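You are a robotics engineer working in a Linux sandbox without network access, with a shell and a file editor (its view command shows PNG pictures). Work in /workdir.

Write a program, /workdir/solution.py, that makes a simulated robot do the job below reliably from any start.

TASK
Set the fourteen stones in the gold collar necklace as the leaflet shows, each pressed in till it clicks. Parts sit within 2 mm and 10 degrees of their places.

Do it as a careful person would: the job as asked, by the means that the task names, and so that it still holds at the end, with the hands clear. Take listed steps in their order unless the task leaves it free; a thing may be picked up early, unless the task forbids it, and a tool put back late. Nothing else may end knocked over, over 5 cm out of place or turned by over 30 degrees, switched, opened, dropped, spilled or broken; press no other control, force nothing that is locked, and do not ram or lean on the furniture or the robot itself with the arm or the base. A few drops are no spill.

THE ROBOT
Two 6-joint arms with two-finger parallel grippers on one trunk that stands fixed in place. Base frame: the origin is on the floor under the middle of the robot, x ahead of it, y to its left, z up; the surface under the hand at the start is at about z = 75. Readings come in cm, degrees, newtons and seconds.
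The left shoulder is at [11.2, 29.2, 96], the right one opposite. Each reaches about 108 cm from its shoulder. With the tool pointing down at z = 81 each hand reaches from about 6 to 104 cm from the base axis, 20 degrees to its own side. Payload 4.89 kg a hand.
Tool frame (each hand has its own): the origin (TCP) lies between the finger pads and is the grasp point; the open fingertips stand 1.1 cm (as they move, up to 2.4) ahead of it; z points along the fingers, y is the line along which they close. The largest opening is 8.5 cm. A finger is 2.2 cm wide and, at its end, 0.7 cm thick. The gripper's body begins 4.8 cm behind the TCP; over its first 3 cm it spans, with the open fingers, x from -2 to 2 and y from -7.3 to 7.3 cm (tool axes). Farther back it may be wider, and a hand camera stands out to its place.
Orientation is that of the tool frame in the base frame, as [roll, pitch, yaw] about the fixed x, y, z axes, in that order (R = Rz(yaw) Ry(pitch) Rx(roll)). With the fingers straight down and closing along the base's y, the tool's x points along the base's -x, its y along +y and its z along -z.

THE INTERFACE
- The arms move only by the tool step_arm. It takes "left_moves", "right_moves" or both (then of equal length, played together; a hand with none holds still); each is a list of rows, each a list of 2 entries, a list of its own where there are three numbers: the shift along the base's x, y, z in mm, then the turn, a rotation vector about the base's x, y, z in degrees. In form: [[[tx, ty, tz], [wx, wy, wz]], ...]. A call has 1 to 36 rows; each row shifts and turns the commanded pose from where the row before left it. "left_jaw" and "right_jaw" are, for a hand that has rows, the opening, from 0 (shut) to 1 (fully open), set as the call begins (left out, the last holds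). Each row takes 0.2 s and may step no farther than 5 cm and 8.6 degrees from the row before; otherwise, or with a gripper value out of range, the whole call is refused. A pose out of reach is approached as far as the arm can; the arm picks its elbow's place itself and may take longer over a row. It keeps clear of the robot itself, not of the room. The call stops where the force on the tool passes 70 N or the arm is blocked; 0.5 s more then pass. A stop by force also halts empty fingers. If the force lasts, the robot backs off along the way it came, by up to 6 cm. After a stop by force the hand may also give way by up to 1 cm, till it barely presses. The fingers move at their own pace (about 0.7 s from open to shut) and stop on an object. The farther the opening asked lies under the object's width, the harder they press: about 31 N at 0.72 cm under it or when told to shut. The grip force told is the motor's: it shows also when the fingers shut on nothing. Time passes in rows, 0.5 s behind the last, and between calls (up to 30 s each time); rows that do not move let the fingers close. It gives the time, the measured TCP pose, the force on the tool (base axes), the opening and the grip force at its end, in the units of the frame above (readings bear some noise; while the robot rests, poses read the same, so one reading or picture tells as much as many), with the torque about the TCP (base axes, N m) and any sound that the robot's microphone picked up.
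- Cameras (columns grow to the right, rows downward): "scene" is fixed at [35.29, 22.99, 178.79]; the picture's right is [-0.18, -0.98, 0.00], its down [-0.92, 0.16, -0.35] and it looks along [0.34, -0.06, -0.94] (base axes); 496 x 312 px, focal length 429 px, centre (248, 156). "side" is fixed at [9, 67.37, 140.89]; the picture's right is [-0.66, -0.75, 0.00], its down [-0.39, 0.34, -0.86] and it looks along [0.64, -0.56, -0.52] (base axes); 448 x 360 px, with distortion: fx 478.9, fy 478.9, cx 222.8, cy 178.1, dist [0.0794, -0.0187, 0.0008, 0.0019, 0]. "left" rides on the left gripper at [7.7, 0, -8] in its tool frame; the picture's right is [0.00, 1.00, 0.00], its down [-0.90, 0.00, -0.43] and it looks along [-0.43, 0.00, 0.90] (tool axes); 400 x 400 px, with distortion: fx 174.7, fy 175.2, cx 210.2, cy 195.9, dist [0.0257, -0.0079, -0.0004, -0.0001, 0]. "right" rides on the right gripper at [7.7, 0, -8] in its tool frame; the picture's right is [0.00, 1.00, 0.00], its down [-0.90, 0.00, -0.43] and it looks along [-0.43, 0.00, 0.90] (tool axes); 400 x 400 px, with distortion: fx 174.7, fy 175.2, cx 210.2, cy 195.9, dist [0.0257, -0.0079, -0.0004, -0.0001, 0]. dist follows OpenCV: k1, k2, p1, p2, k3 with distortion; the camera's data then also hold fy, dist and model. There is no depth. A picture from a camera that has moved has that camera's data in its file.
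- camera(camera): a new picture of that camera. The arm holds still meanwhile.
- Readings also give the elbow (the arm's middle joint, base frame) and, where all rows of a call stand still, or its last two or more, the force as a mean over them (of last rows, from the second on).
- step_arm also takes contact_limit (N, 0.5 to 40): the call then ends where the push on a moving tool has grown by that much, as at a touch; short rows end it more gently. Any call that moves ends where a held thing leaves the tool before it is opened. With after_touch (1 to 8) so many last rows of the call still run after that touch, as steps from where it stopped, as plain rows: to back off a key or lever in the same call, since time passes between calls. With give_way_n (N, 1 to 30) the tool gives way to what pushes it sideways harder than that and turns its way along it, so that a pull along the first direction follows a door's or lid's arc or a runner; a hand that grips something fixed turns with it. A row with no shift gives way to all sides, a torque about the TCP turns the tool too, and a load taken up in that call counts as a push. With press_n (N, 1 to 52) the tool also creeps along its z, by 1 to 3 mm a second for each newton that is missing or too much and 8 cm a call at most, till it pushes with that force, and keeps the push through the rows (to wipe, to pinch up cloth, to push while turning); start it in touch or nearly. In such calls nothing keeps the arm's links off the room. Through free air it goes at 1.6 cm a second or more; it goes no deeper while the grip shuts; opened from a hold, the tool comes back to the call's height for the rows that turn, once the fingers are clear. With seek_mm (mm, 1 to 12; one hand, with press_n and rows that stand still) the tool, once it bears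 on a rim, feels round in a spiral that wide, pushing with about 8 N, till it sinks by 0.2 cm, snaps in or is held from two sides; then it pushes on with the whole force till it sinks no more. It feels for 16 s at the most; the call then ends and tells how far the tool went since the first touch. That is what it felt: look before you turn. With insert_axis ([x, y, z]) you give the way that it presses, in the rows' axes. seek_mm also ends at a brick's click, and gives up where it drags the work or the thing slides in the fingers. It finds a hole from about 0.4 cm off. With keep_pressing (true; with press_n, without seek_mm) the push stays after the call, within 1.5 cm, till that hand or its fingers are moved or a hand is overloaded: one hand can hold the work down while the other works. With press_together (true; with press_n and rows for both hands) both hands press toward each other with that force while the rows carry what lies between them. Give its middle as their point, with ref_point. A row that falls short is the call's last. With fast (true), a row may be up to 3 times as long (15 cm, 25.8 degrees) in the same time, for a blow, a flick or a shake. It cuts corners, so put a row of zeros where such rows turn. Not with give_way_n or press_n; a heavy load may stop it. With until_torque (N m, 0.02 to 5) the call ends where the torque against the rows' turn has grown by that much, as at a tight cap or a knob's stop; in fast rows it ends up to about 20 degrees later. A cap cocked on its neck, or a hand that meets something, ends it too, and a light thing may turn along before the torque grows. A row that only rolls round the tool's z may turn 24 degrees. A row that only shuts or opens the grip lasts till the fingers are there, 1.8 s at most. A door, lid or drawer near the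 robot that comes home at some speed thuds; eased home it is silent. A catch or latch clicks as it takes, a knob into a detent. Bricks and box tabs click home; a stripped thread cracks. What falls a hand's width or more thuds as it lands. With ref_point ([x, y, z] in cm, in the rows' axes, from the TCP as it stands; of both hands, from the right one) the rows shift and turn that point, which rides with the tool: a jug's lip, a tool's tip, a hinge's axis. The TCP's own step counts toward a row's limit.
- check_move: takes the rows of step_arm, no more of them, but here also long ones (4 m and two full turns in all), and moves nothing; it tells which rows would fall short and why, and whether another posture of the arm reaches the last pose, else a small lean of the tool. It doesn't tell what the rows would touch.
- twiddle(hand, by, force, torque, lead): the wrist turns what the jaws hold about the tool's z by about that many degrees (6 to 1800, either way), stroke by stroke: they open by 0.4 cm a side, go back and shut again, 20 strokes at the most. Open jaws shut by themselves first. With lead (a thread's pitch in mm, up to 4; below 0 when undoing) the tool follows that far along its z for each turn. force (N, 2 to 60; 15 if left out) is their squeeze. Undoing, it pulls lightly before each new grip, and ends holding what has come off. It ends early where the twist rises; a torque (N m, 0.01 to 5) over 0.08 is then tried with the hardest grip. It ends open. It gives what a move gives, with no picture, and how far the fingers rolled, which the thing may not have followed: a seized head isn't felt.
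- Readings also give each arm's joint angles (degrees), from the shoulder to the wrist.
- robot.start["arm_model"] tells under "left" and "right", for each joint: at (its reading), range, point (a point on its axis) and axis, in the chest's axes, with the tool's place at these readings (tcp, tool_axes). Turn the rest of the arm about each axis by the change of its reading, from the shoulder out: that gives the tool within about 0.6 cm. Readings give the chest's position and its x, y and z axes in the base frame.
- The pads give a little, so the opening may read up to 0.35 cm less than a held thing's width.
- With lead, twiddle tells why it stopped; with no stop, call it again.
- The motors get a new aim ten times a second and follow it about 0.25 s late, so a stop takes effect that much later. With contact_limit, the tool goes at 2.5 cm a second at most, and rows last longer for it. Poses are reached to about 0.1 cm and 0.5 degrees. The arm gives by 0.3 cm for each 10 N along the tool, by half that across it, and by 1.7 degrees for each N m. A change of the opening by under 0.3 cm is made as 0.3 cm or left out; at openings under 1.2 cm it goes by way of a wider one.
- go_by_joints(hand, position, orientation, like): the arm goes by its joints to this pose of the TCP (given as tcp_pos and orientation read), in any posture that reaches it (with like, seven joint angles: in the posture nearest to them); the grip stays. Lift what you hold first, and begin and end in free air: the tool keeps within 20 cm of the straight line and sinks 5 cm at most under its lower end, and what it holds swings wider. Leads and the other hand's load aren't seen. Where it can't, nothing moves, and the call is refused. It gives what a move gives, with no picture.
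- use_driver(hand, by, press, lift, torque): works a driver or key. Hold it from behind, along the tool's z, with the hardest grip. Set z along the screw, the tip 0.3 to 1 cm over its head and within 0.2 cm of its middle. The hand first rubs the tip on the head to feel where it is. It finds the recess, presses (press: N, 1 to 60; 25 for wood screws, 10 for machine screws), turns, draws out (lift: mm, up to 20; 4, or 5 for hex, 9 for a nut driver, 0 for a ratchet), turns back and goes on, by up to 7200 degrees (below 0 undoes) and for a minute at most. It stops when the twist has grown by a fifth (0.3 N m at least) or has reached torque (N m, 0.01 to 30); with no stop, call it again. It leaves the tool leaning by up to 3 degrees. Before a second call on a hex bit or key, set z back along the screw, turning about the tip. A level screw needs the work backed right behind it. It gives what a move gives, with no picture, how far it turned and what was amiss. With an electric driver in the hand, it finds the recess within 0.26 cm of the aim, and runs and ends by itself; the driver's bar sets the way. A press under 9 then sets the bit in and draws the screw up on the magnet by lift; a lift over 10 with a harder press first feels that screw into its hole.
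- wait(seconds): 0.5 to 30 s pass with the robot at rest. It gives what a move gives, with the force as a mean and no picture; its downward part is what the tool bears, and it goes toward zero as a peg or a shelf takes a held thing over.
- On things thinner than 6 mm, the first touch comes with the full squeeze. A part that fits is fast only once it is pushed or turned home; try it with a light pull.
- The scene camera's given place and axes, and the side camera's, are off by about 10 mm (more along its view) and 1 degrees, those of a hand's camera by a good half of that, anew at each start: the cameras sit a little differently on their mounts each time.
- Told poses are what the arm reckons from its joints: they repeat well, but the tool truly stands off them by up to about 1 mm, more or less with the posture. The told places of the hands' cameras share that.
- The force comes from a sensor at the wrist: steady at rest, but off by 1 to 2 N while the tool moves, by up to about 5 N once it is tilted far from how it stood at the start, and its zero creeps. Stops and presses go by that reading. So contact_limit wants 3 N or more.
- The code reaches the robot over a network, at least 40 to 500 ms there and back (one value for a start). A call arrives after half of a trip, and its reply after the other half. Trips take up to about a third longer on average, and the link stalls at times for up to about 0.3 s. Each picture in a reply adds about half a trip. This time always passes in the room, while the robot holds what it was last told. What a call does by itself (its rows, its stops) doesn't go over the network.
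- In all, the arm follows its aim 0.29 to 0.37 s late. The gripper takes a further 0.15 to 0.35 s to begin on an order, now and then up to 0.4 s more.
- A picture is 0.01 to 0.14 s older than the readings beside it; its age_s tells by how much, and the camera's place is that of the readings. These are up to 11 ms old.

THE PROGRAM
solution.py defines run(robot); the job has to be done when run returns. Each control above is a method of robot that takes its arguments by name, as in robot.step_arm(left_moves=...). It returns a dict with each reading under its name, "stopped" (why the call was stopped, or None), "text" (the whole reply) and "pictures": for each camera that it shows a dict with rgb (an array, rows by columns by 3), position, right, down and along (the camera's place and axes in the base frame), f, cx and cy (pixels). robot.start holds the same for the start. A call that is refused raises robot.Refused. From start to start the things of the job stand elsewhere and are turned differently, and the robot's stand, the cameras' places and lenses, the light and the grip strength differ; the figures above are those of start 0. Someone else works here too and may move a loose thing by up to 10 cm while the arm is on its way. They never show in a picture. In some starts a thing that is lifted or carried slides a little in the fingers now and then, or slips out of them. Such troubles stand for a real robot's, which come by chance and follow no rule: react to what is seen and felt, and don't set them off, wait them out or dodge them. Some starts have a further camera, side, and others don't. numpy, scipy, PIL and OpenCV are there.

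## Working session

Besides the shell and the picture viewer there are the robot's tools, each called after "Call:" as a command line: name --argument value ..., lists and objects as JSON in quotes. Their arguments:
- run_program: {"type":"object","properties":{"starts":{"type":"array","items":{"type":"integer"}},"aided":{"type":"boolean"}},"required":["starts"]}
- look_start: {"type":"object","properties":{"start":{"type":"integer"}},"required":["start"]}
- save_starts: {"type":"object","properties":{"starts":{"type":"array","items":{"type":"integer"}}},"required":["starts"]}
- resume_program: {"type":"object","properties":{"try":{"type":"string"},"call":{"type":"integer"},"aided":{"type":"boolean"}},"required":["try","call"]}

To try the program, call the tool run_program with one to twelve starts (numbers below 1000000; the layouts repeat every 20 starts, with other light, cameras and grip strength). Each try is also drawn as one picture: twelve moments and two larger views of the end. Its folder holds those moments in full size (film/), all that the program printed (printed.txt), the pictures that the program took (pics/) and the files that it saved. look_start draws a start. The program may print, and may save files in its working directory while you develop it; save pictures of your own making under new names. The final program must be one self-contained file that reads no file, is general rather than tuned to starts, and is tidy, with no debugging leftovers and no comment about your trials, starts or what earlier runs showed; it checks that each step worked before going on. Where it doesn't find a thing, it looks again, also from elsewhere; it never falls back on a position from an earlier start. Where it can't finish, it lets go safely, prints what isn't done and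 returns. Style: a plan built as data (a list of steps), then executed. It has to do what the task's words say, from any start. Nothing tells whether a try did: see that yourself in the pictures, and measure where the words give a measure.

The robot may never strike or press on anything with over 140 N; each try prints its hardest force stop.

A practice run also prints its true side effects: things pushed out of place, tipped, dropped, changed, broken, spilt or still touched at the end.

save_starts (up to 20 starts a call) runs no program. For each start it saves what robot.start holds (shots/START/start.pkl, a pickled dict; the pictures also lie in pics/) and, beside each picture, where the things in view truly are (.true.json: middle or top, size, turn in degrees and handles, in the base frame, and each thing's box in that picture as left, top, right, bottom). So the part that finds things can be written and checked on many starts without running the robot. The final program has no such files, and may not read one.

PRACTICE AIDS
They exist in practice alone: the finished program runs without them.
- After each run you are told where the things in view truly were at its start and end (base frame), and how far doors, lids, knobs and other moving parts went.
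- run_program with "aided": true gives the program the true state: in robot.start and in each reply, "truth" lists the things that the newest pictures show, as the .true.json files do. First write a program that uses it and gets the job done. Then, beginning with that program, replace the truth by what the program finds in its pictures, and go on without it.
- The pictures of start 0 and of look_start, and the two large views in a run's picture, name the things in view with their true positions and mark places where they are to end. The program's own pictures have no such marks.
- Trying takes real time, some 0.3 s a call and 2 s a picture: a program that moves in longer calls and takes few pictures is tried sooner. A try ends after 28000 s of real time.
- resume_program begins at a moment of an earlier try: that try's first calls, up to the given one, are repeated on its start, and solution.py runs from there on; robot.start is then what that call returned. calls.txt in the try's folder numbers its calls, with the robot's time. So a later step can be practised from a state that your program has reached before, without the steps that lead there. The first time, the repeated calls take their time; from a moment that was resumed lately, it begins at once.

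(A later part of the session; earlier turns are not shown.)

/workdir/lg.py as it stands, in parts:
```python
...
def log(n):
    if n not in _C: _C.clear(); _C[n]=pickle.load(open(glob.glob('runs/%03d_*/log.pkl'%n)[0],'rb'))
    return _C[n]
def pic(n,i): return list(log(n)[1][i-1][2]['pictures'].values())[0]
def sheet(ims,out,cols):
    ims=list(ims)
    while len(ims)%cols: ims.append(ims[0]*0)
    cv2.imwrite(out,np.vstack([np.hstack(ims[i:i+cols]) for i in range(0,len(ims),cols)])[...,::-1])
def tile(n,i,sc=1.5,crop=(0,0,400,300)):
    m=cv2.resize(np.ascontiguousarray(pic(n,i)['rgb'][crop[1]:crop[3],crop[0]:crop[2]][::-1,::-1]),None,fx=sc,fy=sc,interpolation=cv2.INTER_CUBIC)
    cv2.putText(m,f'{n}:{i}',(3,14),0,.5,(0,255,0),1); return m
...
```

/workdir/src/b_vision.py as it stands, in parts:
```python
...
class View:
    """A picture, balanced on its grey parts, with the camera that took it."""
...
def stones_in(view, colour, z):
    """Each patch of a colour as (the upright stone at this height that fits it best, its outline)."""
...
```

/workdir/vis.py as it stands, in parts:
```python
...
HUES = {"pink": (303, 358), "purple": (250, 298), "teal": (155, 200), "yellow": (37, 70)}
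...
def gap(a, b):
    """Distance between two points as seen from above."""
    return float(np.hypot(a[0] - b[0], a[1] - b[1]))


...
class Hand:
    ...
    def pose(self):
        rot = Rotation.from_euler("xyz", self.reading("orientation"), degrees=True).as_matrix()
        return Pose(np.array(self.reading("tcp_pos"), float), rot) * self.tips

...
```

```bash
cd /workdir; cat src/c_hand.py src/d_job.py src/z_dev.py; cat mk.sh lg.py
```

```text
# ---------------------------------------------------------------- moving

# A hand's pose is that of the point between its nearly shut fingertips, with z up the fingers and y the
# line along which they close. Its camera stands out toward -x.
TIPS_IN_TOOL = Pose(np.array([0.0, 0.0, 2.4]), np.diag([-1.0, 1.0, -1.0]))
FULL_OPENING, REACH, WRIST_RANGE = 8.5, 89.0, 168.0
CARRY_Z = 3.0                               # of the fingertips over the board, clear of all stones
STILL = [[0.0, 0.0, 0.0], [0.0, 0.0, 0.0]]


class Hand:
    def __init__(self, robot, name):
        self.robot, self.name = robot, name
        self.side = 1 if name == "left" else -1
        self.reply = robot.start
        self.foot = np.add(robot.start["arm_model"][name]["point"][0], robot.start["chest position"])
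        self.home = level([45, self.foot[1], TABLE_Z + 22])
        self.mount = level([0, 0, 0])       # how the camera sits, against how it is told to
        self.necklace = None                # where this arm's own reckoning has the necklace
        self.tips = TIPS_IN_TOOL
        self.clicked = False

    def reading(self, name):
        return self.reply[f"{self.name}_{name}"]

    @property
    def pose(self):
        rot = Rotation.from_euler("xyz", self.reading("orientation"), degrees=True).as_matrix()
        return Pose(np.array(self.reading("tcp_pos"), float), rot) * self.tips

    @property
    def board_z(self):
        return self.necklace.pos[2]

    def step(self, rows, opening=None, **options):
        if opening is not None:
            options[f"{self.name}_jaw"] = float(np.clip(opening / FULL_OPENING, 0, 1))
        self.reply = self.robot.step_arm(**{f"{self.name}_moves": rows}, **options)
        self.clicked |= any(word in str(self.reply.get("heard")) for word in ("snap", "click"))

    def rows_to(self, target, pace):
        """Rows along the straight line to a pose. The wrist turns by way of its rest, never past it."""
        start = self.pose
        yaws = [self.rest_yaw(pose) + self.twist(pose) for pose in (start, target)]
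        leans = [Rotation.from_matrix(turn("z", -yaw) @ pose.rot).as_rotvec(degrees=True)
                 for yaw, pose in zip(yaws, (start, target))]
        swing = np.hypot(yaws[1] - yaws[0], np.linalg.norm(leans[1] - leans[0]))
        count = int(max(np.linalg.norm(target.pos - start.pos) / pace, swing / 7.5)) + 1
        tools = [Pose(start.pos + part * (target.pos - start.pos),
                      turn("z", yaws[0] + part * (yaws[1] - yaws[0]))
                      @ rotvec_matrix(leans[0] + part * (leans[1] - leans[0]))) * self.tips.inverse()
                 for part in np.linspace(0, 1, count + 1)]
        return [[(10 * (b.pos - a.pos)).tolist(),
                 Rotation.from_matrix(b.rot @ a.rot.T).as_rotvec(degrees=True).tolist()]
                for a, b in zip(tools, tools[1:])]

    def rest_yaw(self, pose):
        """The yaw that the hand has at a place when its wrist is in the middle of its range."""
        return np.degrees(np.arctan2(*(pose.pos - self.foot)[1::-1])) + 10 * self.side

    def twist(self, pose):
        return wrap(pose.yaw - self.rest_yaw(pose))

    def reaches(self, pose):
        return gap(pose(UP * 26), self.foot) < REACH and abs(self.twist(pose)) < WRIST_RANGE

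    def move(self, target, opening=None, pace=3.0, **options):
        """Moves to a pose. Returns whether it got there without a stop."""
        rows = self.rows_to(target, pace) + [STILL] * 2
        for first in range(0, len(rows), 36):
            self.step(rows[first:first + 36], opening, **options)
            if self.reply["stopped"]:
                return False
        return np.linalg.norm(self.pose.pos - target.pos) < 0.8

    def grip(self, opening):
        self.step([STILL] * 6, opening)
        return self.reading("width")

    def press(self, force, **options):
        """Bears down with a force. Returns the fingertips' height over the board."""
        self.step([STILL] * 8, press_n=force, **options)
        return self.pose.pos[2] - self.board_z

    def rise(self, height):
        """Goes straight up till the fingertips stand at least this high over the board."""
        for _ in range(3):
            short = self.board_z + height - self.pose.pos[2]
            if short > 0.3:
                self.move(self.pose.raised(short), pace=1.0)

    def go(self, target, opening=None):
        """Moves to a pose by a way that keeps clear over the stones."""
        clear = self.board_z + CARRY_Z
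        if gap(self.pose.pos, target.pos) > 0.5:
            self.rise(CARRY_Z)
            if target.pos[2] < clear - 0.3 and not self.move(target.raised(clear - target.pos[2]), opening):
                return False
        return self.move(target, opening)

    def withdraw(self):
        if gap(self.pose.pos, self.home.pos) > 2:
            self.rise(8)
            self.move(self.home, FULL_OPENING, pace=4.0)

    def look(self):
        view = View(self.robot.camera(camera=self.name)["pictures"][self.name])
        view.pose = view.told * self.mount
        return view


# ---------------------------------------------------------------- gripping

GRIP_Z = 0.37                               # of the fingertips over a stone's foot, so they clear the rim
RELEASE = 0.4                               # how much wider the fingers go to let go


class Obstacles:
    """Convex solids, each given by its corners."""

    def __init__(self, solids):
        self.faces = [ConvexHull(corners).equations for corners in solids]

    def distance(self, points):
        return min(float((points @ faces[:, :3].T + faces[:, 3]).max(1).min()) for faces in self.faces)


def finger_points(opening):
    """Points on the ends of both fingers, in the hand's axes."""
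    return np.array([(x, side * (opening / 2 + y), z) for x in np.linspace(-1.1, 1.1, 7) for side in (1, -1)
                     for y, z in ((0, 0), (0.4, 0), (0.75, 0), (0, 0.7), (0.9, 0.7), (1.3, 1.6))])


def grips_of(kind, heights=(GRIP_Z,)):
    """The ways to hold a stone from above, as (the hand's pose in its axes, its width there, drawback)."""
    cut = cut_of(kind)
    for yaw in cut.grip_yaws:
        width = np.ptp(cut.corners @ turn("z", yaw)[:, 1])
        for shift in (0.0, -0.45, 0.45):
            for height in heights:
                grip = level([cut.waist, 0, height], yaw) * level([shift, 0, 0])
                yield grip, width, 0.25 * abs(shift) + abs(height - GRIP_Z) + 0.2 * width


# ---------------------------------------------------------------- the job

GOOD_FIT = 0.6
ATTEMPTS = 8


class Job:
    def __init__(self, robot):
        self.robot = robot
        self.hands = [Hand(robot, "left"), Hand(robot, "right")]
        self.hand = self.hands[0]           # the one at work; the other keeps out of its way
        self.cups = [Cup(kind, on_row(row, angle)) for step in LEAFLET for kind, row, angle in step]
        self.loose = []                     # the stones not yet set, as last seen
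        self.click_force = 24

    def plan(self):
        steps = [("find the necklace", self.find_necklace, ())]
        for hand in self.hands:
            steps += [(f"true the {hand.name} hand", self.calibrate, (hand,)),
                      (f"look over the stones on the {hand.name}", self.survey, (hand,))]
        steps += [(f"set the {cup}", self.set_stone, (cup,)) for cup in self.cups]
        return steps

    @property
    def necklace(self):
        return self.hand.necklace

    def use(self, hand):
        for other in self.hands:
            if other is not hand:
                other.withdraw()
        self.hand = hand
        return hand

    def find_necklace(self):
        score, pose = max((spot_necklace(View(picture), self.cups, TABLE_Z + BOARD_THICKNESS)
                           for picture in self.robot.start["pictures"].values()), key=lambda hit: hit[0])
        for hand in self.hands:
            hand.necklace = pose

    def calibrate(self, hand):
        self.use(hand)
        sightings = []
        for height, yaw, pitch in ((10, 0, 0), (3, 60, 0), (3, 0, 22), (3, -60, 0), (3, 0, -12)):
            pose = level(hand.necklace(MIDDLE), yaw) * Pose(np.array([4.0, 0, height]), turn("y", pitch))
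            hand.go(pose, FULL_OPENING)
            view = hand.look()
            found, pixels = match_pearls(view, hand.necklace, *((1.5, 6, 0.12) if sightings else (5, 12, 0.12)))
            if len(found) >= 7:
                sightings.append((view, found, pixels))
                hand.mount, hand.necklace, error = fit_mount(sightings, hand.necklace)
        note("cal", [len(s[1]) for s in sightings], hand.mount.pos, hand.necklace, error)
        hand.go(level(hand.necklace([-2, 0, FORM_Z + 0.4])), 0)
        hand.press(5)
        error = hand.press(4) - FORM_Z + 0.04
        note("form", error, hand.reading("ft_force"))
        hand.tips = hand.tips.raised(error)
        hand.rise(CARRY_Z)

    def survey(self, hand):
        hand.go(level(hand.necklace([-2, 18 * hand.side, 4])) * Pose(np.zeros(3), turn("y", 12)), FULL_OPENING)
        self.take_stock(hand.look())
        note("survey", len(self.loose), [s.misfit for s in self.loose])

    def take_stock(self, view):
        for colour in HUES:
            for stone, _ in stones_in(view, colour, self.hand.board_z):
                free = all(gap(stone.centre, self.necklace(cup.place)) > 1.6 for cup in self.cups)
                if free and stone.misfit < GOOD_FIT and gap(stone.centre, view.pose.pos) < 13:
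                    self.loose = [s for s in self.loose if gap(s.centre, stone.centre) > 1.2] + [stone]

    def track_necklace(self, view):
        hand = self.hand
        found, pixels = match_pearls(view, hand.necklace, 1.0, 6, 0.03)
        if len(found) < 3:
            note("necklace lost", found)
            return False
        pose, count = fit_necklace(view, hand.necklace, found, pixels)
        note("necklace", len(found), count, pose)
        hand.necklace = pose.raised(hand.board_z - pose.pos[2])

    def obstacles(self, but=None):
        solids = [cup.corners for cup in self.cups] + [prism(circle(32) * NECK_FORM, 0, FORM_Z + 0.4)]
        solids += [cut_of(cup.kind).corners + cup.place + SEAT_Z * UP for cup in self.cups if cup.done]
        return Obstacles([self.necklace(solid) for solid in solids]
                         + [stone.corners for stone in self.loose if but is None or gap(stone.centre, but) > 1])

    def ease_of(self, pose, opening, obstacles):
        """How well the hand fits in at a pose: its fingers' clearance, less for an awkward wrist."""
        behind = self.necklace.inverse()(pose([-8, 0, 10]))[0] - BOARD[:, 0].max()
        if not self.hand.reaches(pose):
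            return -10.0
        clearance = obstacles.distance(pose(finger_points(opening)))
        return min(clearance, 0.35) - 0.001 * abs(pose.yaw) - 0.3 * max(behind, 0)

    def choose_grip(self, stone, cup):
        """The grip, its width and the stone's turn in the cup that leave the fingers the most room."""
        obstacles = self.obstacles(but=stone.centre)
        choices = []
        for grip, width, drawback in grips_of(stone.kind):
            ease = self.ease_of(stone.pose * grip, width + 0.8, obstacles) - drawback
            for yaw in range(0, 360, cut_of(cup.kind).period):
                pose = self.necklace * level(cup.place + (SEAT_Z + 0.3) * UP, yaw) * grip
                if abs(pose.yaw) < 110 or cut_of(cup.kind).period == 360:
                    sight = max(gap(pose([-4, 0, 0]), self.necklace(MIDDLE)) - 7, 0)
                    choices.append((ease + self.ease_of(pose, width + RELEASE, obstacles) - 0.02 * sight,
                                    grip, width, yaw))
        return max(choices, key=lambda choice: choice[0])

    def set_stone(self, cup):
        known = [s for s in self.loose if s.kind == cup.kind]
        if not known:
            note("NONE KNOWN")
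            return
        stone = min(known, key=lambda s: gap(s.centre, self.necklace(cup.place)))
        self.loose.remove(stone)
        hand = self.use(self.hands[int(self.necklace.inverse()(stone.centre)[1] < 0)])
        ease, grip, width, yaw = self.choose_grip(stone, cup)
        hand.go((stone.pose * grip).raised(CARRY_Z - GRIP_Z), 4.0)
        view = hand.look()
        seen = [s for s, _ in stones_in(view, colour_of(cup.kind), hand.board_z) if s.kind == cup.kind]
        if not seen:
            note("GONE", stone)
            return
        old, stone = stone, min(seen, key=lambda s: gap(s.centre, stone.centre))
        note("stone", stone, stone.centre - old.centre)
        if gap(stone.centre, old.centre) > 1:
            note("GONE", stone)
            return
        stone.pose = level([*stone.pose.pos[:2], hand.board_z], old.pose.yaw + wrap(stone.pose.yaw - old.pose.yaw, cut_of(cup.kind).period))
        hand.move((stone.pose * grip).raised(1.0), width + 1.0)
        hand.move(stone.pose * grip, pace=0.5)
        gripped = hand.grip(0)
        held = hand.pose.inverse() * stone.pose
        note("grip", ease, grip, width, gripped, hand.reading("gripper_force"), held)
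        held = level([held.pos[0], grip.inverse().pos[1], held.pos[2]], -grip.yaw)
        hand.rise(CARRY_Z)

        def in_hand(held):
            view = hand.look()
            s = fit_held(view, Stone(cup.kind, hand.pose * held))
            note("held", (hand.pose.inverse() * s.pose).pos - held.pos, hand.reading("width"), s)
            return view, hand.pose.inverse() * s.pose
        in_hand(held)
        seat = lambda z: hand.necklace * level(cup.place + z * UP, yaw) * held.inverse()
        hand.go(seat(CARRY_Z - GRIP_Z) * level([1.0, 0, 0]))
        if hand.reading("width") < 1:
            hand.grip(8.5); hand.look()
            note("LOST", Stone(cup.kind, hand.pose * held))
            return
        view, held = in_hand(held)
        self.track_necklace(view)
        hand.move(seat(RIM_Z + 0.7), pace=0.7)
        hand.move(seat(CATCH_Z - 0.15), pace=0.3)
        note("down", hand.pose.pos - seat(0).pos, hand.reading("ft_force"), hand.pose.yaw, hand.reading("width"))
        hand.clicked = False
        if hand.pose.pos[2] - seat(0).pos[2] > CATCH_Z + 0.1:
            in_hand(held)
            hand.press(self.click_force, seek_mm=3)
            note("seek", hand.pose.pos - seat(0).pos, hand.reading("ft_force"), hand.clicked)
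        for force in (self.click_force, 34):
            if hand.clicked:
                break
            hand.press(force)
            note("press", hand.pose.pos - seat(0).pos, hand.reading("ft_force"), hand.clicked)
        hand.press(2)
        hand.grip(gripped + RELEASE)
        hand.rise(CARRY_Z)
        cup.done = hand.clicked
        if not cup.done:
            hand.look()
            note("NO CLICK", Stone(cup.kind, hand.pose * held))


def run(robot):
    job = Job(robot)
    for name, action, arguments in job.plan():
        note("==", name)
        action(*arguments)
    for hand in job.hands:
        hand.withdraw()
    print([str(c) for c in job.cups if not c.done])


import pickle, traceback
_LOG = []; _NOTES = []; _TRUTH = []
def _f(a):
    if isinstance(a, Pose): return '<%.2f %.2f %.2f y%.1f t%.1f>' % (*a.pos, a.yaw, a.tilt)
    if isinstance(a, Stone):
        T = [t for t in _TRUTH if t['name'].startswith(a.kind)]; s = ''
        if T:
            t = min(T, key=lambda t: gap(t['centre'], a.centre)); s = ' true %s y%d t%d' % (t['centre'], wrap(t.get('yaw', 0) + 90), t['tilt'])
        return '{%s %s m%.2f%s}' % (a.kind, _f(a.pose), a.misfit, s)
    if isinstance(a, np.ndarray): return '[' + ' '.join('%.2f' % x for x in a.ravel()) + ']'
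    if isinstance(a, float): return '%.2f' % a
    if isinstance(a, (list, tuple)): return '(' + ' '.join(map(_f, a)) + ')'
    return str(a)
def note(*a): _NOTES.append('%d ' % len(_LOG) + ' '.join(map(_f, a)))
class _Rec:
    def __init__(s, r): s._r = r; s.start = r.start; s.Refused = r.Refused
    def __getattr__(s, n):
        def call(**k):
            r = getattr(s._r, n)(**k); _LOG.append((n, k, r))
            if n == 'camera' and r.get('truth'): _TRUTH[:] = r['truth']
            if r.get('stopped') or r.get('heard') not in (None, 'snap'): note('!!', r.get('stopped'), r.get('heard'))
            return r
        return call
_run = run
def run(robot):
    try: _run(_Rec(robot))
    except Exception: note(traceback.format_exc()); print(traceback.format_exc()[-600:])
    finally:
        if not getattr(robot, 'replay', False) is True:
            pickle.dump((robot.start, _LOG), open('log.pkl', 'wb')); open('notes.txt', 'w').write('\n'.join(_NOTES) + '\n')
cd /workdir; cat src/a_model.py src/b_vision.py src/c_hand.py src/d_job.py src/z_dev.py > solution.py; cp solution.py vis.py; python3 -c "import solution"
from vis import *
import pickle,glob
np.set_printoptions(precision=2,suppress=True,linewidth=170)
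_C={}
def log(n):
    if n not in _C: _C.clear(); _C[n]=pickle.load(open(glob.glob('runs/%03d_*/log.pkl'%n)[0],'rb'))
    return _C[n]
def pic(n,i): return list(log(n)[1][i-1][2]['pictures'].values())[0]
def sheet(ims,out,cols):
    ims=list(ims)
    while len(ims)%cols: ims.append(ims[0]*0)
    cv2.imwrite(out,np.vstack([np.hstack(ims[i:i+cols]) for i in range(0,len(ims),cols)])[...,::-1])
def tile(n,i,sc=1.5,crop=(0,0,400,300)):
    m=cv2.resize(np.ascontiguousarray(pic(n,i)['rgb'][crop[1]:crop[3],crop[0]:crop[2]][::-1,::-1]),None,fx=sc,fy=sc,interpolation=cv2.INTER_CUBIC)
    cv2.putText(m,f'{n}:{i}',(3,14),0,.5,(0,255,0),1); return m
def crop(v,s,o=None,txt='',sc=5,half=28):
    P=hull(v.project(s.corners)); m=middle_of(P).astype(int)-half
    im=cv2.warpAffine(v.rgb,np.array([[sc,0,-sc*m[0]],[0,sc,-sc*m[1]]],float),(2*half*sc,)*2,flags=cv2.INTER_CUBIC).clip(0,255).astype(np.uint8)
    cv2.polylines(im,[((P-m)*sc*16).astype(np.int32)],True,(255,255,255),1,cv2.LINE_AA,4)
    if o is not None:
        for q in (o-m)*sc: cv2.circle(im,tuple(q.round().astype(int)),1,(0,255,0),-1)
    cv2.putText(im,txt,(2,12),0,.45,(255,255,255)); return im
```

```bash
cd /workdir; cut -c1-210 runs/007_start3/notes.txt; cat runs/007_start3/printed.txt | tail -5; ls runs/007_start3
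```

```text
0 == find the necklace
0 == true the left hand
11 cal (12 12 10 12 12) [0.42 0.40 0.47] <62.75 -6.92 77.56 y-0.1 t0.0> 0.13
15 form 0.05 (-1.00 1.30 4.90)
16 == look over the stones on the left
18 survey 6 (0.19 0.34 0.29 0.27 0.22 0.26)
18 == true the right hand
30 cal (12 12 12 12 12) [0.02 -0.36 0.82] <62.87 -7.09 77.52 y-0.1 t0.0> 0.11
34 form 0.06 (-0.40 0.00 2.40)
35 == look over the stones on the right
37 survey 12 (0.19 0.34 0.29 0.27 0.22 0.26 0.15 0.36 0.55 0.16 0.20 0.11)
37 == set the right pink round stone
39 stone {pink round <66.84 -22.59 77.52 y-5.1 t0.0> m0.15 true [66.7, -22.5, 78.1] y-5 t0} [-0.01 -0.04 -0.01]
42 grip 0.33 <0.00 0.00 0.37 y15.0 t0.0> 1.74 1.73 28.00 <0.02 -0.03 -0.36 y-14.9 t0.1>
44 short [-0.75 -0.11]
44 held [-0.04 -0.10 0.00] 1.73 {pink round <66.84 -22.66 80.11 y-5.2 t0.1> m0.32 true [66.7, -22.6, 80.7] y-5 t0}
46 short [-0.11 -1.65]
46 held [-0.05 -0.14 0.00] 1.73 {pink round <57.25 -10.53 80.19 y-0.1 t0.4> m0.43 true [57.1, -10.5, 80.8] y0 t0}
46 necklace 12 12 <62.85 -7.10 77.55 y-0.1 t0.0>
48 down [0.04 0.03 0.31] (0.00 -0.60 3.50) 14.90 1.73
49 press [0.05 0.00 0.15] (-5.40 -3.30 24.70) True
52 == set the middle purple oblong stone
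52 NONE KNOWN
52 == set the left pink round stone
56 stone {pink round <66.73 8.57 77.59 y12.5 t0.0> m0.25 true [66.7, 8.5, 78.1] y-19 t0} [-0.01 0.06 0.01]
59 grip 0.34 <0.00 0.00 0.37 y15.0 t0.0> 1.74 1.73 27.80 <-0.02 -0.04 -0.47 y-15.1 t0.3>
61 short [-1.01 -0.97]
61 held [-0.10 0.03 0.00] 1.73 {pink round <66.61 8.67 79.99 y-17.4 t0.3> m0.27 true [66.7, 8.6, 80.6] y-18 t0}
63 short [-0.83 -1.93]
63 held [-0.00 0.03 -0.00] 1.73 {pink round <57.21 -3.62 80.22 y-30.2 t0.1> m0.54 true [57.2, -3.7, 80.8] y-31 t0}
63 necklace 11 11 <62.76 -6.92 77.55 y-0.1 t0.0>
65 down [0.02 -0.06 0.25] (0.40 0.00 2.10) -15.20 1.73
66 press [0.06 -0.05 0.14] (-3.30 1.00 23.90) True
69 == set the left yellow round stone
71 stone {yellow round <61.69 8.57 77.59 y-7.3 t0.0> m0.19 true [61.7, 8.5, 78.1] y-8 t0} [-0.03 0.05 0.01]
74 grip 0.22 <0.00 0.00 0.37 y15.0 t0.0> 1.74 1.73 28.30 <0.03 -0.06 -0.40 y-15.4 t0.3>
75 !! stopped in row 5 (left hand): the held thing left the tool; the commanded pose is now the measured one None
76 short [0.63 -0.50]
76 held [-0.01 0.03 0.00] 0.00 {yellow round <61.71 8.59 80.12 y-6.9 t0.4> m1.37 true [61.5, 10.3, 78.1] y-157 t180}
79 LOST {yellow round <61.02 2.10 80.24 y90.1 t0.2> m0.00 true [61.5, 10.3, 78.1] y-157 t180}
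79 == set the left teal square stone
81 stone {teal square <56.71 8.56 77.57 y33.4 t0.0> m0.20 true [56.7, 8.5, 78.1] y33 t0} [0.01 0.03 -0.00]
84 grip 0.12 <0.45 0.00 0.37 y-0.0 t0.0> 1.60 1.61 27.80 <-0.51 -0.06 -0.39 y0.3 t0.2>
86 short [-1.18 -2.03]
86 held [0.08 0.05 -0.00] 1.61 {teal square <56.68 8.64 80.18 y33.1 t0.2> m0.28 true [56.6, 8.5, 80.7] y33 t0}
88 short [-1.38 -1.95]
88 held [0.09 0.01 0.00] 1.61 {teal square <58.27 0.59 80.17 y89.8 t0.3> m0.65 true [58.3, 0.5, 80.7] y90 t0}
88 necklace 8 8 <62.72 -6.90 77.55 y-0.1 t0.0>
90 down [0.00 -0.01 0.30] (0.50 0.00 2.50) 89.80 1.61
91 press [0.04 0.04 0.17] (-4.30 4.10 22.90) True
94 == set the right yellow round stone
98 stone {yellow round <65.33 -28.07 77.52 y-6.4 t0.0> m0.10 true [65.2, -28.0, 78.1] y24 t0} [0.01 0.01 -0.00]
101 grip 0.22 <0.00 0.00 0.37 y15.0 t0.0> 1.74 1.73 27.60 <-0.01 -0.02 -0.37 y-15.4 t0.2>
103 short [-1.28 -1.05]
103 held [0.01 -0.10 -0.00] 1.73 {yellow round <65.32 -28.16 80.20 y-6.0 t0.2> m0.38 true [65.2, -28.1, 80.8] y24 t0}
104 !! stopped in row 9 (right hand): the held thing left the tool; the commanded pose is now the measured one None
106 LOST {yellow round <63.05 -21.71 80.19 y-66.8 t0.1> m0.00 true [70.6, -20.9, 78.0] y72 t146}
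106 == set the right teal square stone
108 stone {teal square <51.83 -22.55 77.52 y27.9 t0.0> m0.18 true [51.7, -22.5, 78.1] y28 t0} [0.05 -0.04 0.01]
111 grip 0.13 <0.45 0.00 0.37 y-0.0 t0.0> 1.60 1.61 27.90 <-0.46 0.06 -0.39 y-0.2 t0.4>
113 short [-0.72 -1.18]
113 held [0.05 -0.12 -0.00] 1.61 {teal square <51.96 -22.71 80.14 y28.1 t0.4> m0.26 true [51.8, -22.7, 80.7] y28 t0}
115 short [-0.95 -1.65]
115 held [0.03 0.11 -0.00] 1.61 {teal square <58.43 -14.61 80.11 y-90.0 t0.2> m0.54 true [58.4, -14.5, 80.7] y-90 t1}
115 necklace 8 8 <62.85 -7.10 77.48 y-0.2 t0.0>
117 down [0.04 -0.00 0.26] (-2.10 -0.10 5.00) -90.00 1.61
118 press [0.01 -0.04 0.14] (-6.10 -5.10 24.10) True
121 == set the right purple oval stone
123 stone {purple oval <54.38 -28.04 77.51 y12.9 t0.0> m0.67 true [54.2, -28.0, 78.1] y12 t0} [0.10 0.02 0.02]
126 grip 0.36 <0.00 0.00 0.37 y-10.0 t0.0> 1.58 1.56 28.40 <-0.01 0.03 -0.37 y10.0 t0.1>
128 short [-0.49 -2.82]
128 held [-0.03 -0.10 -0.00] 1.56 {purple oval <54.36 -28.15 80.11 y12.9 t0.1> m0.43 true [54.2, -28.1, 80.7] y13 t0}
130 short [-0.68 -0.88]
130 held [-0.08 -0.05 0.00] 1.56 {purple oval <53.05 -10.82 80.22 y-0.1 t0.0> m0.59 true [52.9, -10.8, 80.8] y0 t0}
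130 necklace 10 10 <62.87 -7.09 77.57 y-0.1 t0.0>
132 down [0.00 -0.01 0.29] (-0.50 0.90 4.00) -10.10 1.56
133 press [0.03 -0.02 0.17] (-4.20 -1.50 24.60) True
136 == set the left purple oval stone
140 stone {purple oval <65.25 14.05 77.55 y-30.6 t0.0> m0.63 true [65.2, 14.0, 78.1] y-31 t0} [-0.03 -0.00 -0.01]
143 grip 0.34 <0.00 0.00 0.37 y10.0 t0.0> 1.58 1.56 27.80 <0.01 0.05 -0.35 y-10.0 t0.1>
145 short [-0.92 -1.84]
145 held [-0.07 0.05 -0.00] 1.56 {purple oval <65.18 14.07 80.19 y-30.6 t0.1> m0.36 true [65.2, 14.0, 80.8] y-31 t0}
146 !! stopped in row 9 (left hand): the held thing left the tool; the commanded pose is now the measured one None
148 LOST {purple oval <53.18 -3.08 80.20 y0.0 t0.4> m0.00 true [53.7, -0.2, 78.3] y-173 t180}
148 == set the middle teal teardrop stone
150 stone {teal teardrop <54.21 14.06 77.57 y-0.2 t0.0> m0.48 true [54.2, 14.0, 78.1] y-1 t0} [0.04 -0.02 0.01]
153 grip 0.30 <-0.30 0.00 0.37 y-0.0 t0.0> 1.90 1.87 28.40 <0.31 -0.05 -0.35 y-0.1 t0.4>
155 short [-1.17 -2.93]
155 held [0.05 0.00 0.00] 1.87 {teal teardrop <54.27 14.03 80.17 y-0.1 t0.4> m0.54 true [54.2, 14.0, 80.7] y-1 t0}
157 short [-2.07 0.91]
157 held [-0.02 0.04 0.00] 1.87 {teal teardrop <52.51 -6.90 80.19 y-0.0 t0.0> m0.47 true [52.5, -7.0, 80.7] y-1 t1}
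157 necklace 8 8 <62.73 -6.92 77.59 y-0.2 t0.0>
159 down [0.02 0.01 0.31] (0.20 0.60 2.50) -0.40 1.87
160 press [0.03 -0.04 0.16] (-4.90 4.50 22.60) True
163 == set the left teal oval stone
165 stone {teal oval <59.75 14.13 77.56 y25.5 t0.0> m0.39 true [59.7, 14.0, 78.1] y27 t0} [0.01 0.04 0.00]
168 grip 0.29 <0.00 0.00 0.37 y10.0 t0.0> 1.58 1.56 28.50 <0.00 -0.07 -0.36 y-10.1 t0.5>
170 short [-1.24 -2.89]
170 held [-0.04 0.05 -0.00] 1.56 {teal oval <59.64 14.21 80.21 y25.6 t0.5> m0.36 true [59.6, 14.1, 80.8] y26 t0}
172 short [-1.23 -2.67]
172 held [-0.12 0.06 0.00] 1.56 {teal oval <57.01 2.62 80.14 y-0.3 t0.6> m0.41 true [57.0, 2.5, 80.7] y1 t1}
172 necklace 7 7 <62.75 -6.90 77.56 y-0.1 t0.0>
174 down [-0.02 0.00 0.30] (0.00 0.60 2.60) 10.30 1.56
175 press [0.01 -0.03 0.14] (-5.40 4.70 25.80) True
178 == set the left pink teardrop stone
182 stone {pink teardrop <59.80 -28.07 77.52 y-15.4 t0.0> m0.32 true [59.7, -28.0, 78.1] y-16 t0} [-0.02 0.01 0.02]
185 grip 0.26 <-0.30 0.00 0.37 y-0.0 t0.0> 1.90 1.87 28.20 <0.31 -0.02 -0.41 y0.1 t0.1>
187 short [0.19 -2.02]
187 held [-0.06 -0.06 -0.00] 1.87 {pink teardrop <59.71 -28.11 80.10 y-15.5 t0.1> m0.44 true [59.6, -28.0, 80.7] y-16 t0}
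189 short [-0.83 0.76]
189 held [-0.10 -0.08 -0.00] 1.87 {pink teardrop <54.62 -0.36 80.19 y0.1 t0.1> m0.51 true [54.6, -0.3, 80.8] y0 t0}
189 necklace 11 11 <62.84 -7.10 77.52 y-0.1 t0.0>
191 down [0.09 0.03 1.21] (-3.10 -2.60 24.90) 0.10 1.87
192 short [-0.35 -1.68]
192 held [0.07 -0.02 -0.00] 1.87 {pink teardrop <53.95 -0.25 78.73 y0.1 t0.2> m0.78 true [53.9, -0.2, 79.3] y0 t0}
193 seek [-0.10 0.17 0.93] (-1.50 -2.70 9.20) False
194 press [-0.08 0.20 0.92] (-5.10 -3.60 25.00) False
195 press [-0.00 0.24 0.15] (-1.90 -1.80 26.80) False
199 NO CLICK {pink teardrop <53.66 -0.01 80.03 y-0.2 t0.1> m0.00 true [53.6, 0.0, 79.3] y-2 t0}
199 == set the right teal oval stone
201 stone {teal oval <56.84 -22.60 77.51 y-29.8 t0.0> m0.36 true [56.7, -22.5, 78.1] y-31 t0} [0.03 -0.08 0.00]
204 grip 0.29 <0.00 0.00 0.37 y-10.0 t0.0> 1.58 1.56 27.60 <0.05 0.01 -0.37 y9.9 t0.1>
206 short [-0.95 -2.82]
206 held [0.00 0.03 0.00] 1.56 {teal oval <56.85 -22.58 80.13 y-29.7 t0.1> m0.45 true [56.7, -22.5, 80.7] y-30 t0}
208 short [-0.75 -2.52]
208 held [-0.02 -0.05 0.00] 1.56 {teal oval <57.15 -16.71 80.12 y-0.4 t0.3> m0.52 true [57.0, -16.7, 80.7] y-1 t0}
208 necklace 7 7 <62.88 -7.10 77.55 y-0.2 t0.0>
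210 down [0.01 -0.02 0.29] (1.90 1.10 4.30) -9.90 1.56
211 press [0.05 0.01 0.16] (-3.80 -0.90 25.10) True
214 == set the right pink teardrop stone
214 NONE KNOWN
['middle purple oblong stone', 'left yellow round stone', 'right yellow round stone', 'left purple oval stone', 'left pink teardrop stone', 'right pink teardrop stone']
calls.txt
film
film.png
log.pkl
notes.txt
pics
printed.txt
solution.py
```

```bash
cd /workdir; grep -n -E "LOST|GONE|NONE|NO CLICK|!!|seek|survey|lost" runs/007_start{2,4,5}/notes.txt | cut -c1-230; grep -n -A14 "left yellow" runs/007_start4/notes.txt | cut -c1-220
```

```text
runs/007_start2/notes.txt:6:18 survey 7 (0.09 0.23 0.29 0.24 0.18 0.14 0.16)
runs/007_start2/notes.txt:11:37 survey 14 (0.09 0.23 0.29 0.24 0.18 0.14 0.16 0.20 0.23 0.33 0.21 0.22 0.19 0.21)
runs/007_start2/notes.txt:83:144 !! stopped in row 8 (right hand): it sank and bears again, or is held from two sides; the commanded pose is now the measured one snap
runs/007_start2/notes.txt:84:144 seek [0.03 0.26 0.15] (0.00 1.10 2.10) True
runs/007_start4/notes.txt:6:18 survey 7 (0.14 0.23 0.49 0.25 0.14 0.17 0.14)
runs/007_start4/notes.txt:11:37 survey 14 (0.14 0.23 0.49 0.25 0.14 0.17 0.14 0.39 0.22 0.46 0.29 0.19 0.28 0.17)
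runs/007_start4/notes.txt:53:101 NO CLICK {yellow round <61.25 15.99 80.01 y90.0 t0.4> m0.00 true [61.3, 16.0, 78.4] y89 t0}
runs/007_start4/notes.txt:76:135 GONE {teal square <56.64 -7.24 77.55 y19.7 t0.0> m0.82 true [50.8, -13.4, 78.1] y119 t0}
runs/007_start5/notes.txt:6:18 survey 7 (0.14 0.24 0.25 0.26 0.13 0.16 0.15)
runs/007_start5/notes.txt:11:37 survey 14 (0.14 0.24 0.25 0.26 0.13 0.16 0.15 0.40 0.21 0.50 0.39 0.16 0.28 0.15)
42:84 == set the left yellow round stone
43-86 stone {yellow round <61.76 23.45 77.58 y-7.5 t0.0> m0.11 true [61.7, 23.5, 78.1] y-8 t0} [-0.03 0.03 -0.00]
44-89 grip 0.21 <0.00 0.00 0.37 y15.0 t0.0> 1.74 1.68 31.00 <-0.06 0.03 -0.59 y-15.1 t0.4>
45-91 short [-1.96 -0.78]
46-91 held [-0.02 -0.01 0.00] 1.63 {yellow round <61.74 23.42 79.81 y-7.4 t0.4> m0.28 true [61.7, 23.5, 80.4] y-7 t6}
47-93 short [-2.00 -1.67]
48-93 held [0.04 -0.07 0.00] 1.63 {yellow round <61.09 16.92 80.20 y89.5 t0.3> m0.34 true [61.0, 16.9, 80.8] y89 t6}
49-93 necklace 10 10 <62.77 7.93 77.53 y-0.2 t0.0>
50-95 down [0.01 0.10 0.30] (-0.50 0.40 4.70) 105.00 1.63
51-96 press [0.03 0.10 0.25] (-5.50 2.20 24.20) False
52-97 press [0.04 0.09 0.25] (-7.80 3.30 33.30) False
53-101 NO CLICK {yellow round <61.25 15.99 80.01 y90.0 t0.4> m0.00 true [61.3, 16.0, 78.4] y89 t0}
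54-101 == set the left teal square stone
55-103 stone {teal square <56.79 23.46 77.56 y32.5 t0.0> m0.17 true [56.7, 23.5, 78.1] y33 t0} [0.02 0.03 -0.01]
56-106 grip 0.12 <0.45 0.00 0.37 y-0.0 t0.0> 1.60 1.60 30.40 <-0.47 -0.06 -0.36 y-0.4 t0.4>
```

```bash
cd /workdir; python3 - <<'E'
import re
s=open('lg.py').read()
s=s.replace("glob.glob('runs/%03d_*/log.pkl'%n)[0]","glob.glob('runs/%03d_*/log.pkl'%n if isinstance(n,int) else 'runs/%03d_*start%d*/log.pkl'%n)[0]")
open('lg.py','w').write(s)
E
python3 - <<'E'
from lg import *
def show(n,rng):
    st,L=log(n)
    for i in rng:
        nm,k,r=L[i-1]
        if nm!='step_arm': print(i,nm,r.get('time')); continue
        h='left' if 'left_moves' in k else 'right'
        rows=np.array(k[h+'_moves'])
        print(i,h,len(rows),rows.sum(0)[0]/10,rows.sum(0)[1],k.get(h+'_jaw'),'t',r['time'],r[h+'_tcp_pos'],r[h+'_ft_force'],r[h+'_width'],r[h+'_gripper_force'],r['stopped'])
show((7,4),range(83,92))
show((7,3),[74,75,76,102,103,104,105,144,145,146,147])
show((7,2),range(139,145))
E
```

```text
83 left 6 [0. 0. 0.] [0. 0. 0.] 0.24941176470588236 t 149.1 [56.28, 11.52, 80.59] [-0.5, -0.2, -0.2] 2.12 0.0 None
84 left 5 [0.   0.   2.45] [0. 0. 0.] None t 150.8 [56.19, 11.51, 83.0] [-0.2, 0.1, -0.7] 2.12 0.0 None
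85 left 7 [ 5.6  11.91  0.05] [-0.2  -0.09 25.39] 0.47058823529411764 t 153.1 [61.81, 23.45, 82.99] [-0.3, 0.0, 0.0] 4.05 0.0 None
86 camera None
87 left 3 [-0.05  0.   -1.58] [ 0.02 -0.1  -2.68] 0.32219605733180273 t 154.7 [61.7, 23.47, 81.4] [-0.4, 0.3, 0.0] 2.72 0.1 None
88 left 4 [ 0.06 -0.02 -0.99] [ 0.01 -0.1  -0.08] None t 156.2 [61.82, 23.43, 80.49] [-0.7, 0.6, -0.2] 2.72 0.1 None
89 left 6 [0. 0. 0.] [0. 0. 0.] 0.0 t 158.5 [61.8, 23.44, 80.63] [-0.1, -0.1, 2.8] 1.68 31.0 None
90 left 5 [0.   0.   2.41] [0. 0. 0.] None t 160.2 [61.8, 23.45, 82.87] [-0.4, -0.1, -0.4] 1.63 30.9 None
91 camera None
74 left 6 [0. 0. 0.] [0. 0. 0.] 0.0 t 137.3 [61.65, 8.64, 80.41] [0.3, -0.9, 0.4] 1.73 28.3 None
75 left 5 [0.  0.  2.6] [0. 0. 0.] None t 138.6 [61.69, 8.57, 82.97] [-0.7, 0.3, -1.6] 0.0 20.2 stopped in row 5 (left hand): the held thing left the tool; the commanded pose is now the measured one
76 camera None
102 right 5 [0.   0.   2.63] [0. 0. 0.] None t 189.1 [65.31, -28.05, 83.03] [-0.3, 0.4, 0.0] 1.73 27.5 None
103 camera None
104 right 18 [-4.25 11.96 -0.05] [  -0.07   -0.18 -114.11] None t 191.8 [63.05, -21.72, 83.02] [-0.6, 0.2, 0.2] 0.0 21.9 stopped in row 9 (right hand): the held thing left the tool; the commanded pose is now the measured one
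105 right 6 [0. 0. 0.] [0. 0. 0.] 1.0 t 194.7 [63.05, -21.72, 83.02] [-0.8, 0.1, -0.4] 8.52 0.1 None
144 left 5 [0.   0.   2.65] [0. 0. 0.] None t 267.7 [65.22, 14.0, 82.99] [-0.2, 0.1, -0.6] 1.56 27.8 None
145 camera None
146 left 10 [-12.18 -17.13  -0.  ] [-0.01 -0.1  30.52] None t 270.2 [53.15, -3.08, 82.98] [0.7, 0.3, -0.6] 0.0 22.6 stopped in row 9 (left hand): the held thing left the tool; the commanded pose is now the measured one
147 left 6 [0. 0. 0.] [0. 0. 0.] 1.0 t 273.1 [53.15, -3.09, 83.0] [-0.3, 0.3, -0.4] 8.52 0.1 None
139 right 18 [6.1  7.45 0.06] [   0.2     0.17 -117.57] None t 268.0 [63.25, -19.99, 83.0] [-0.5, 0.3, 1.0] 1.59 32.5 None
140 camera None
141 right 5 [-0.    0.81 -1.35] [-0.2   0.3  -0.25] None t 270.2 [63.28, -19.13, 81.61] [-0.4, 0.7, 0.9] 1.59 32.5 None
142 right 6 [-0.03 -0.05 -0.99] [-0.   -0.    0.25] None t 272.2 [63.25, -19.16, 80.93] [-1.0, -0.3, 6.6] 1.59 33.2 None
143 camera None
144 right 8 [0. 0. 0.] [0. 0. 0.] None t 276.3 [63.26, -18.95, 80.62] [0.0, 1.1, 2.1] 1.59 32.8 stopped in row 8 (right hand): it sank and bears again, or is held from two sides; the commanded pose is now the measured one
```

View /workdir/runs/007_start3/film.png

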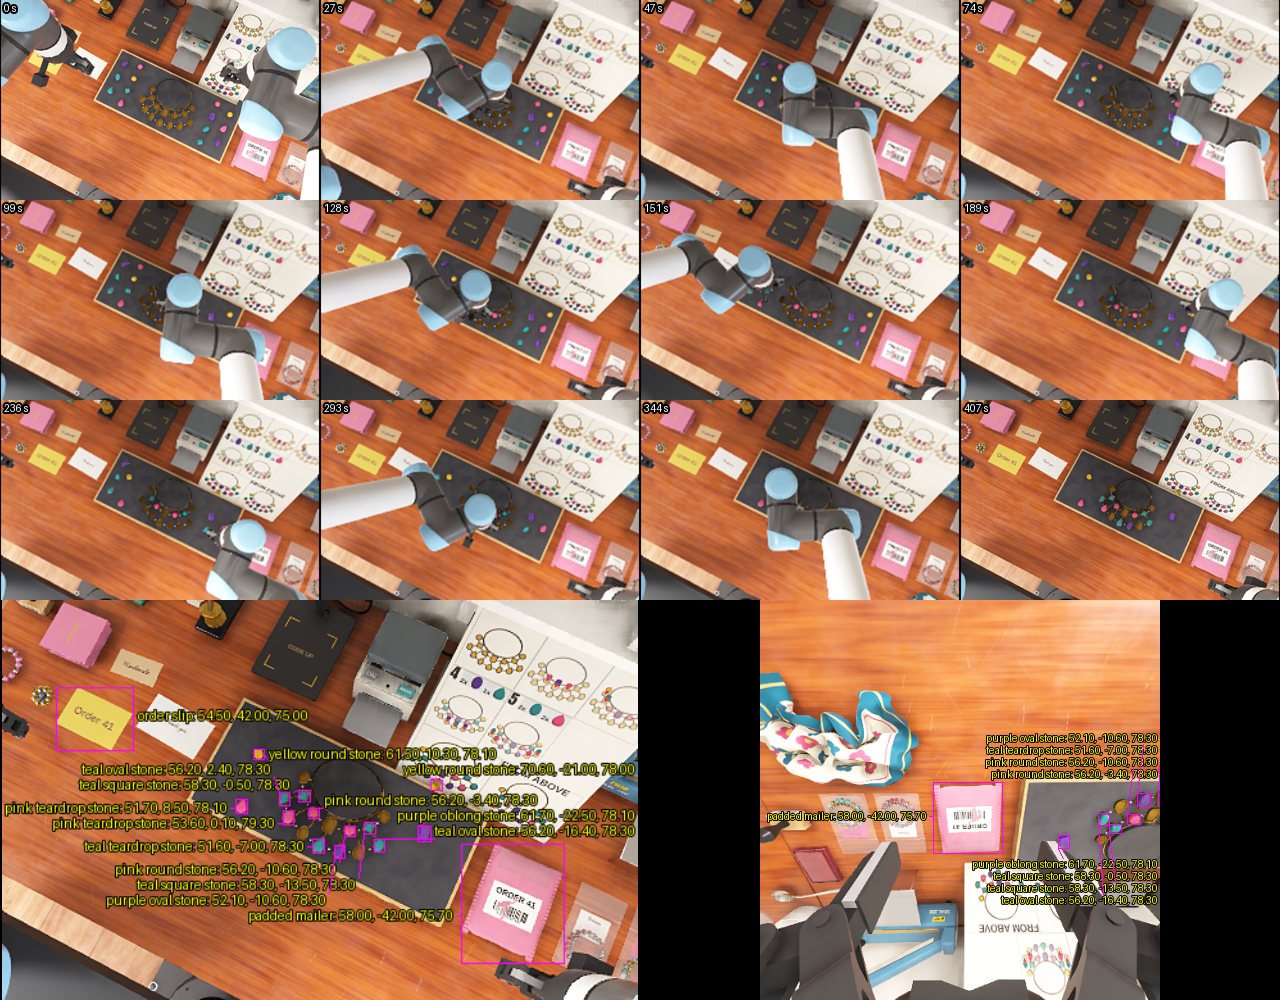

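```bash
cd /workdir; cat t3.py; python3 - <<'E'
from lg import *
n=(7,3)
for i in (18,37):
    v=View(pic(n,i))
    for c in HUES:
        for s,o in stones_in(v,c,77.6):
            if gap(s.centre,v.pose.pos)<20 and (s.misfit>.45 or 'tear' in s.kind): print(i,s.kind,s.centre,round(s.misfit,2),round(gap(s.centre,v.pose.pos),1))
sheet([tile(n,i,1.6,(0,20,400,300)) for i in (18,37,79,148)],'v/a.png',2)
E
```

```text
from lg import *
M={'left':None,'right':None}
class Replay:
    replay=True; Refused=type('R',(Exception,),{})
    def __init__(s,n): s.start,s.L=log(n); s.i=0
    def __getattr__(s,n):
        def c(**k): s.i+=1; assert s.L[s.i-1][0]==n,(s.i,n); return s.L[s.i-1][2]
        return c
if __name__=='__main__':
    r=Replay(6); j=Job(r)
    for n,a,g in j.plan()[:5]: a(*g)
    ims=[]
    for i,kind,x,z in ((54,'pink round',.04,.37),(69,'purple oblong',-.03,.36),(86,'pink round',-.01,.38),(101,'yellow round',.05,.33),(116,'teal square',.38,.33),(134,'yellow round',-.01,.39)):
      for i in (i,i+2):
        h=j.hands[r.L[i-1][1]['camera']=='right']; h.reply=r.L[i-2][2]; r.i=i-1; v=h.look()
        s=fit_held(v,Stone(kind,h.pose*level([x,0,-z]))); P=h.pose.inverse()*s.pose; print(i,h.name,kind,P.pos-[x,0,0],round(P.yaw,1),round(s.misfit,2))
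        ims.append(crop(v,s,trace_edge(v,hull(v.project(s.corners)),3,colour_of(kind))))
    sheet(ims,'v/a.png',6)
18 pink teardrop [51.16  8.13 78.09] 0.94 5.3
18 purple oval [50.79  7.72 78.09] 0.7 5.8
18 teal teardrop [53.63 13.78 78.13] 0.32 3.2
18 yellow round [68.34  9.65 78.1 ] 1.2 13.0
18 yellow round [51.41 21.5  78.1 ] 1.18 11.1
18 yellow round [46.89  6.53 78.1 ] 1.25 9.8
37 pink round [ 74.1  -25.46  78.09] 0.92 18.5
37 pink teardrop [ 73.82 -32.35  78.1 ] 0.94 19.6
37 pink round [ 67.59 -22.54  78.13] 0.52 12.2
37 pink round [ 61.76 -38.25  78.1 ] 1.14 14.4
37 pink teardrop [ 60.3  -28.4   78.12] 0.43 5.7
37 pink round [ 57.81 -37.76  78.1 ] 1.26 12.8
37 purple oval [ 72.52 -18.91  78.1 ] 1.19 18.0
37 purple oblong [ 72.27 -23.1   78.1 ] 0.85 16.8
37 purple oval [ 54.38 -28.42  78.12] 0.51 3.5
37 teal teardrop [ 72.74 -20.56  78.1 ] 0.89 17.7
37 teal oval [ 57.02 -22.53  78.14] 0.5 3.0
37 teal square [ 51.73 -22.55  78.14] 0.48 4.7
37 yellow round [ 66.04 -28.37  78.14] 0.51 10.9
37 yellow round [ 56.33 -16.11  78.1 ] 1.23 9.1
37 yellow round [ 52.33 -31.29  78.11] 1.17 6.9
```

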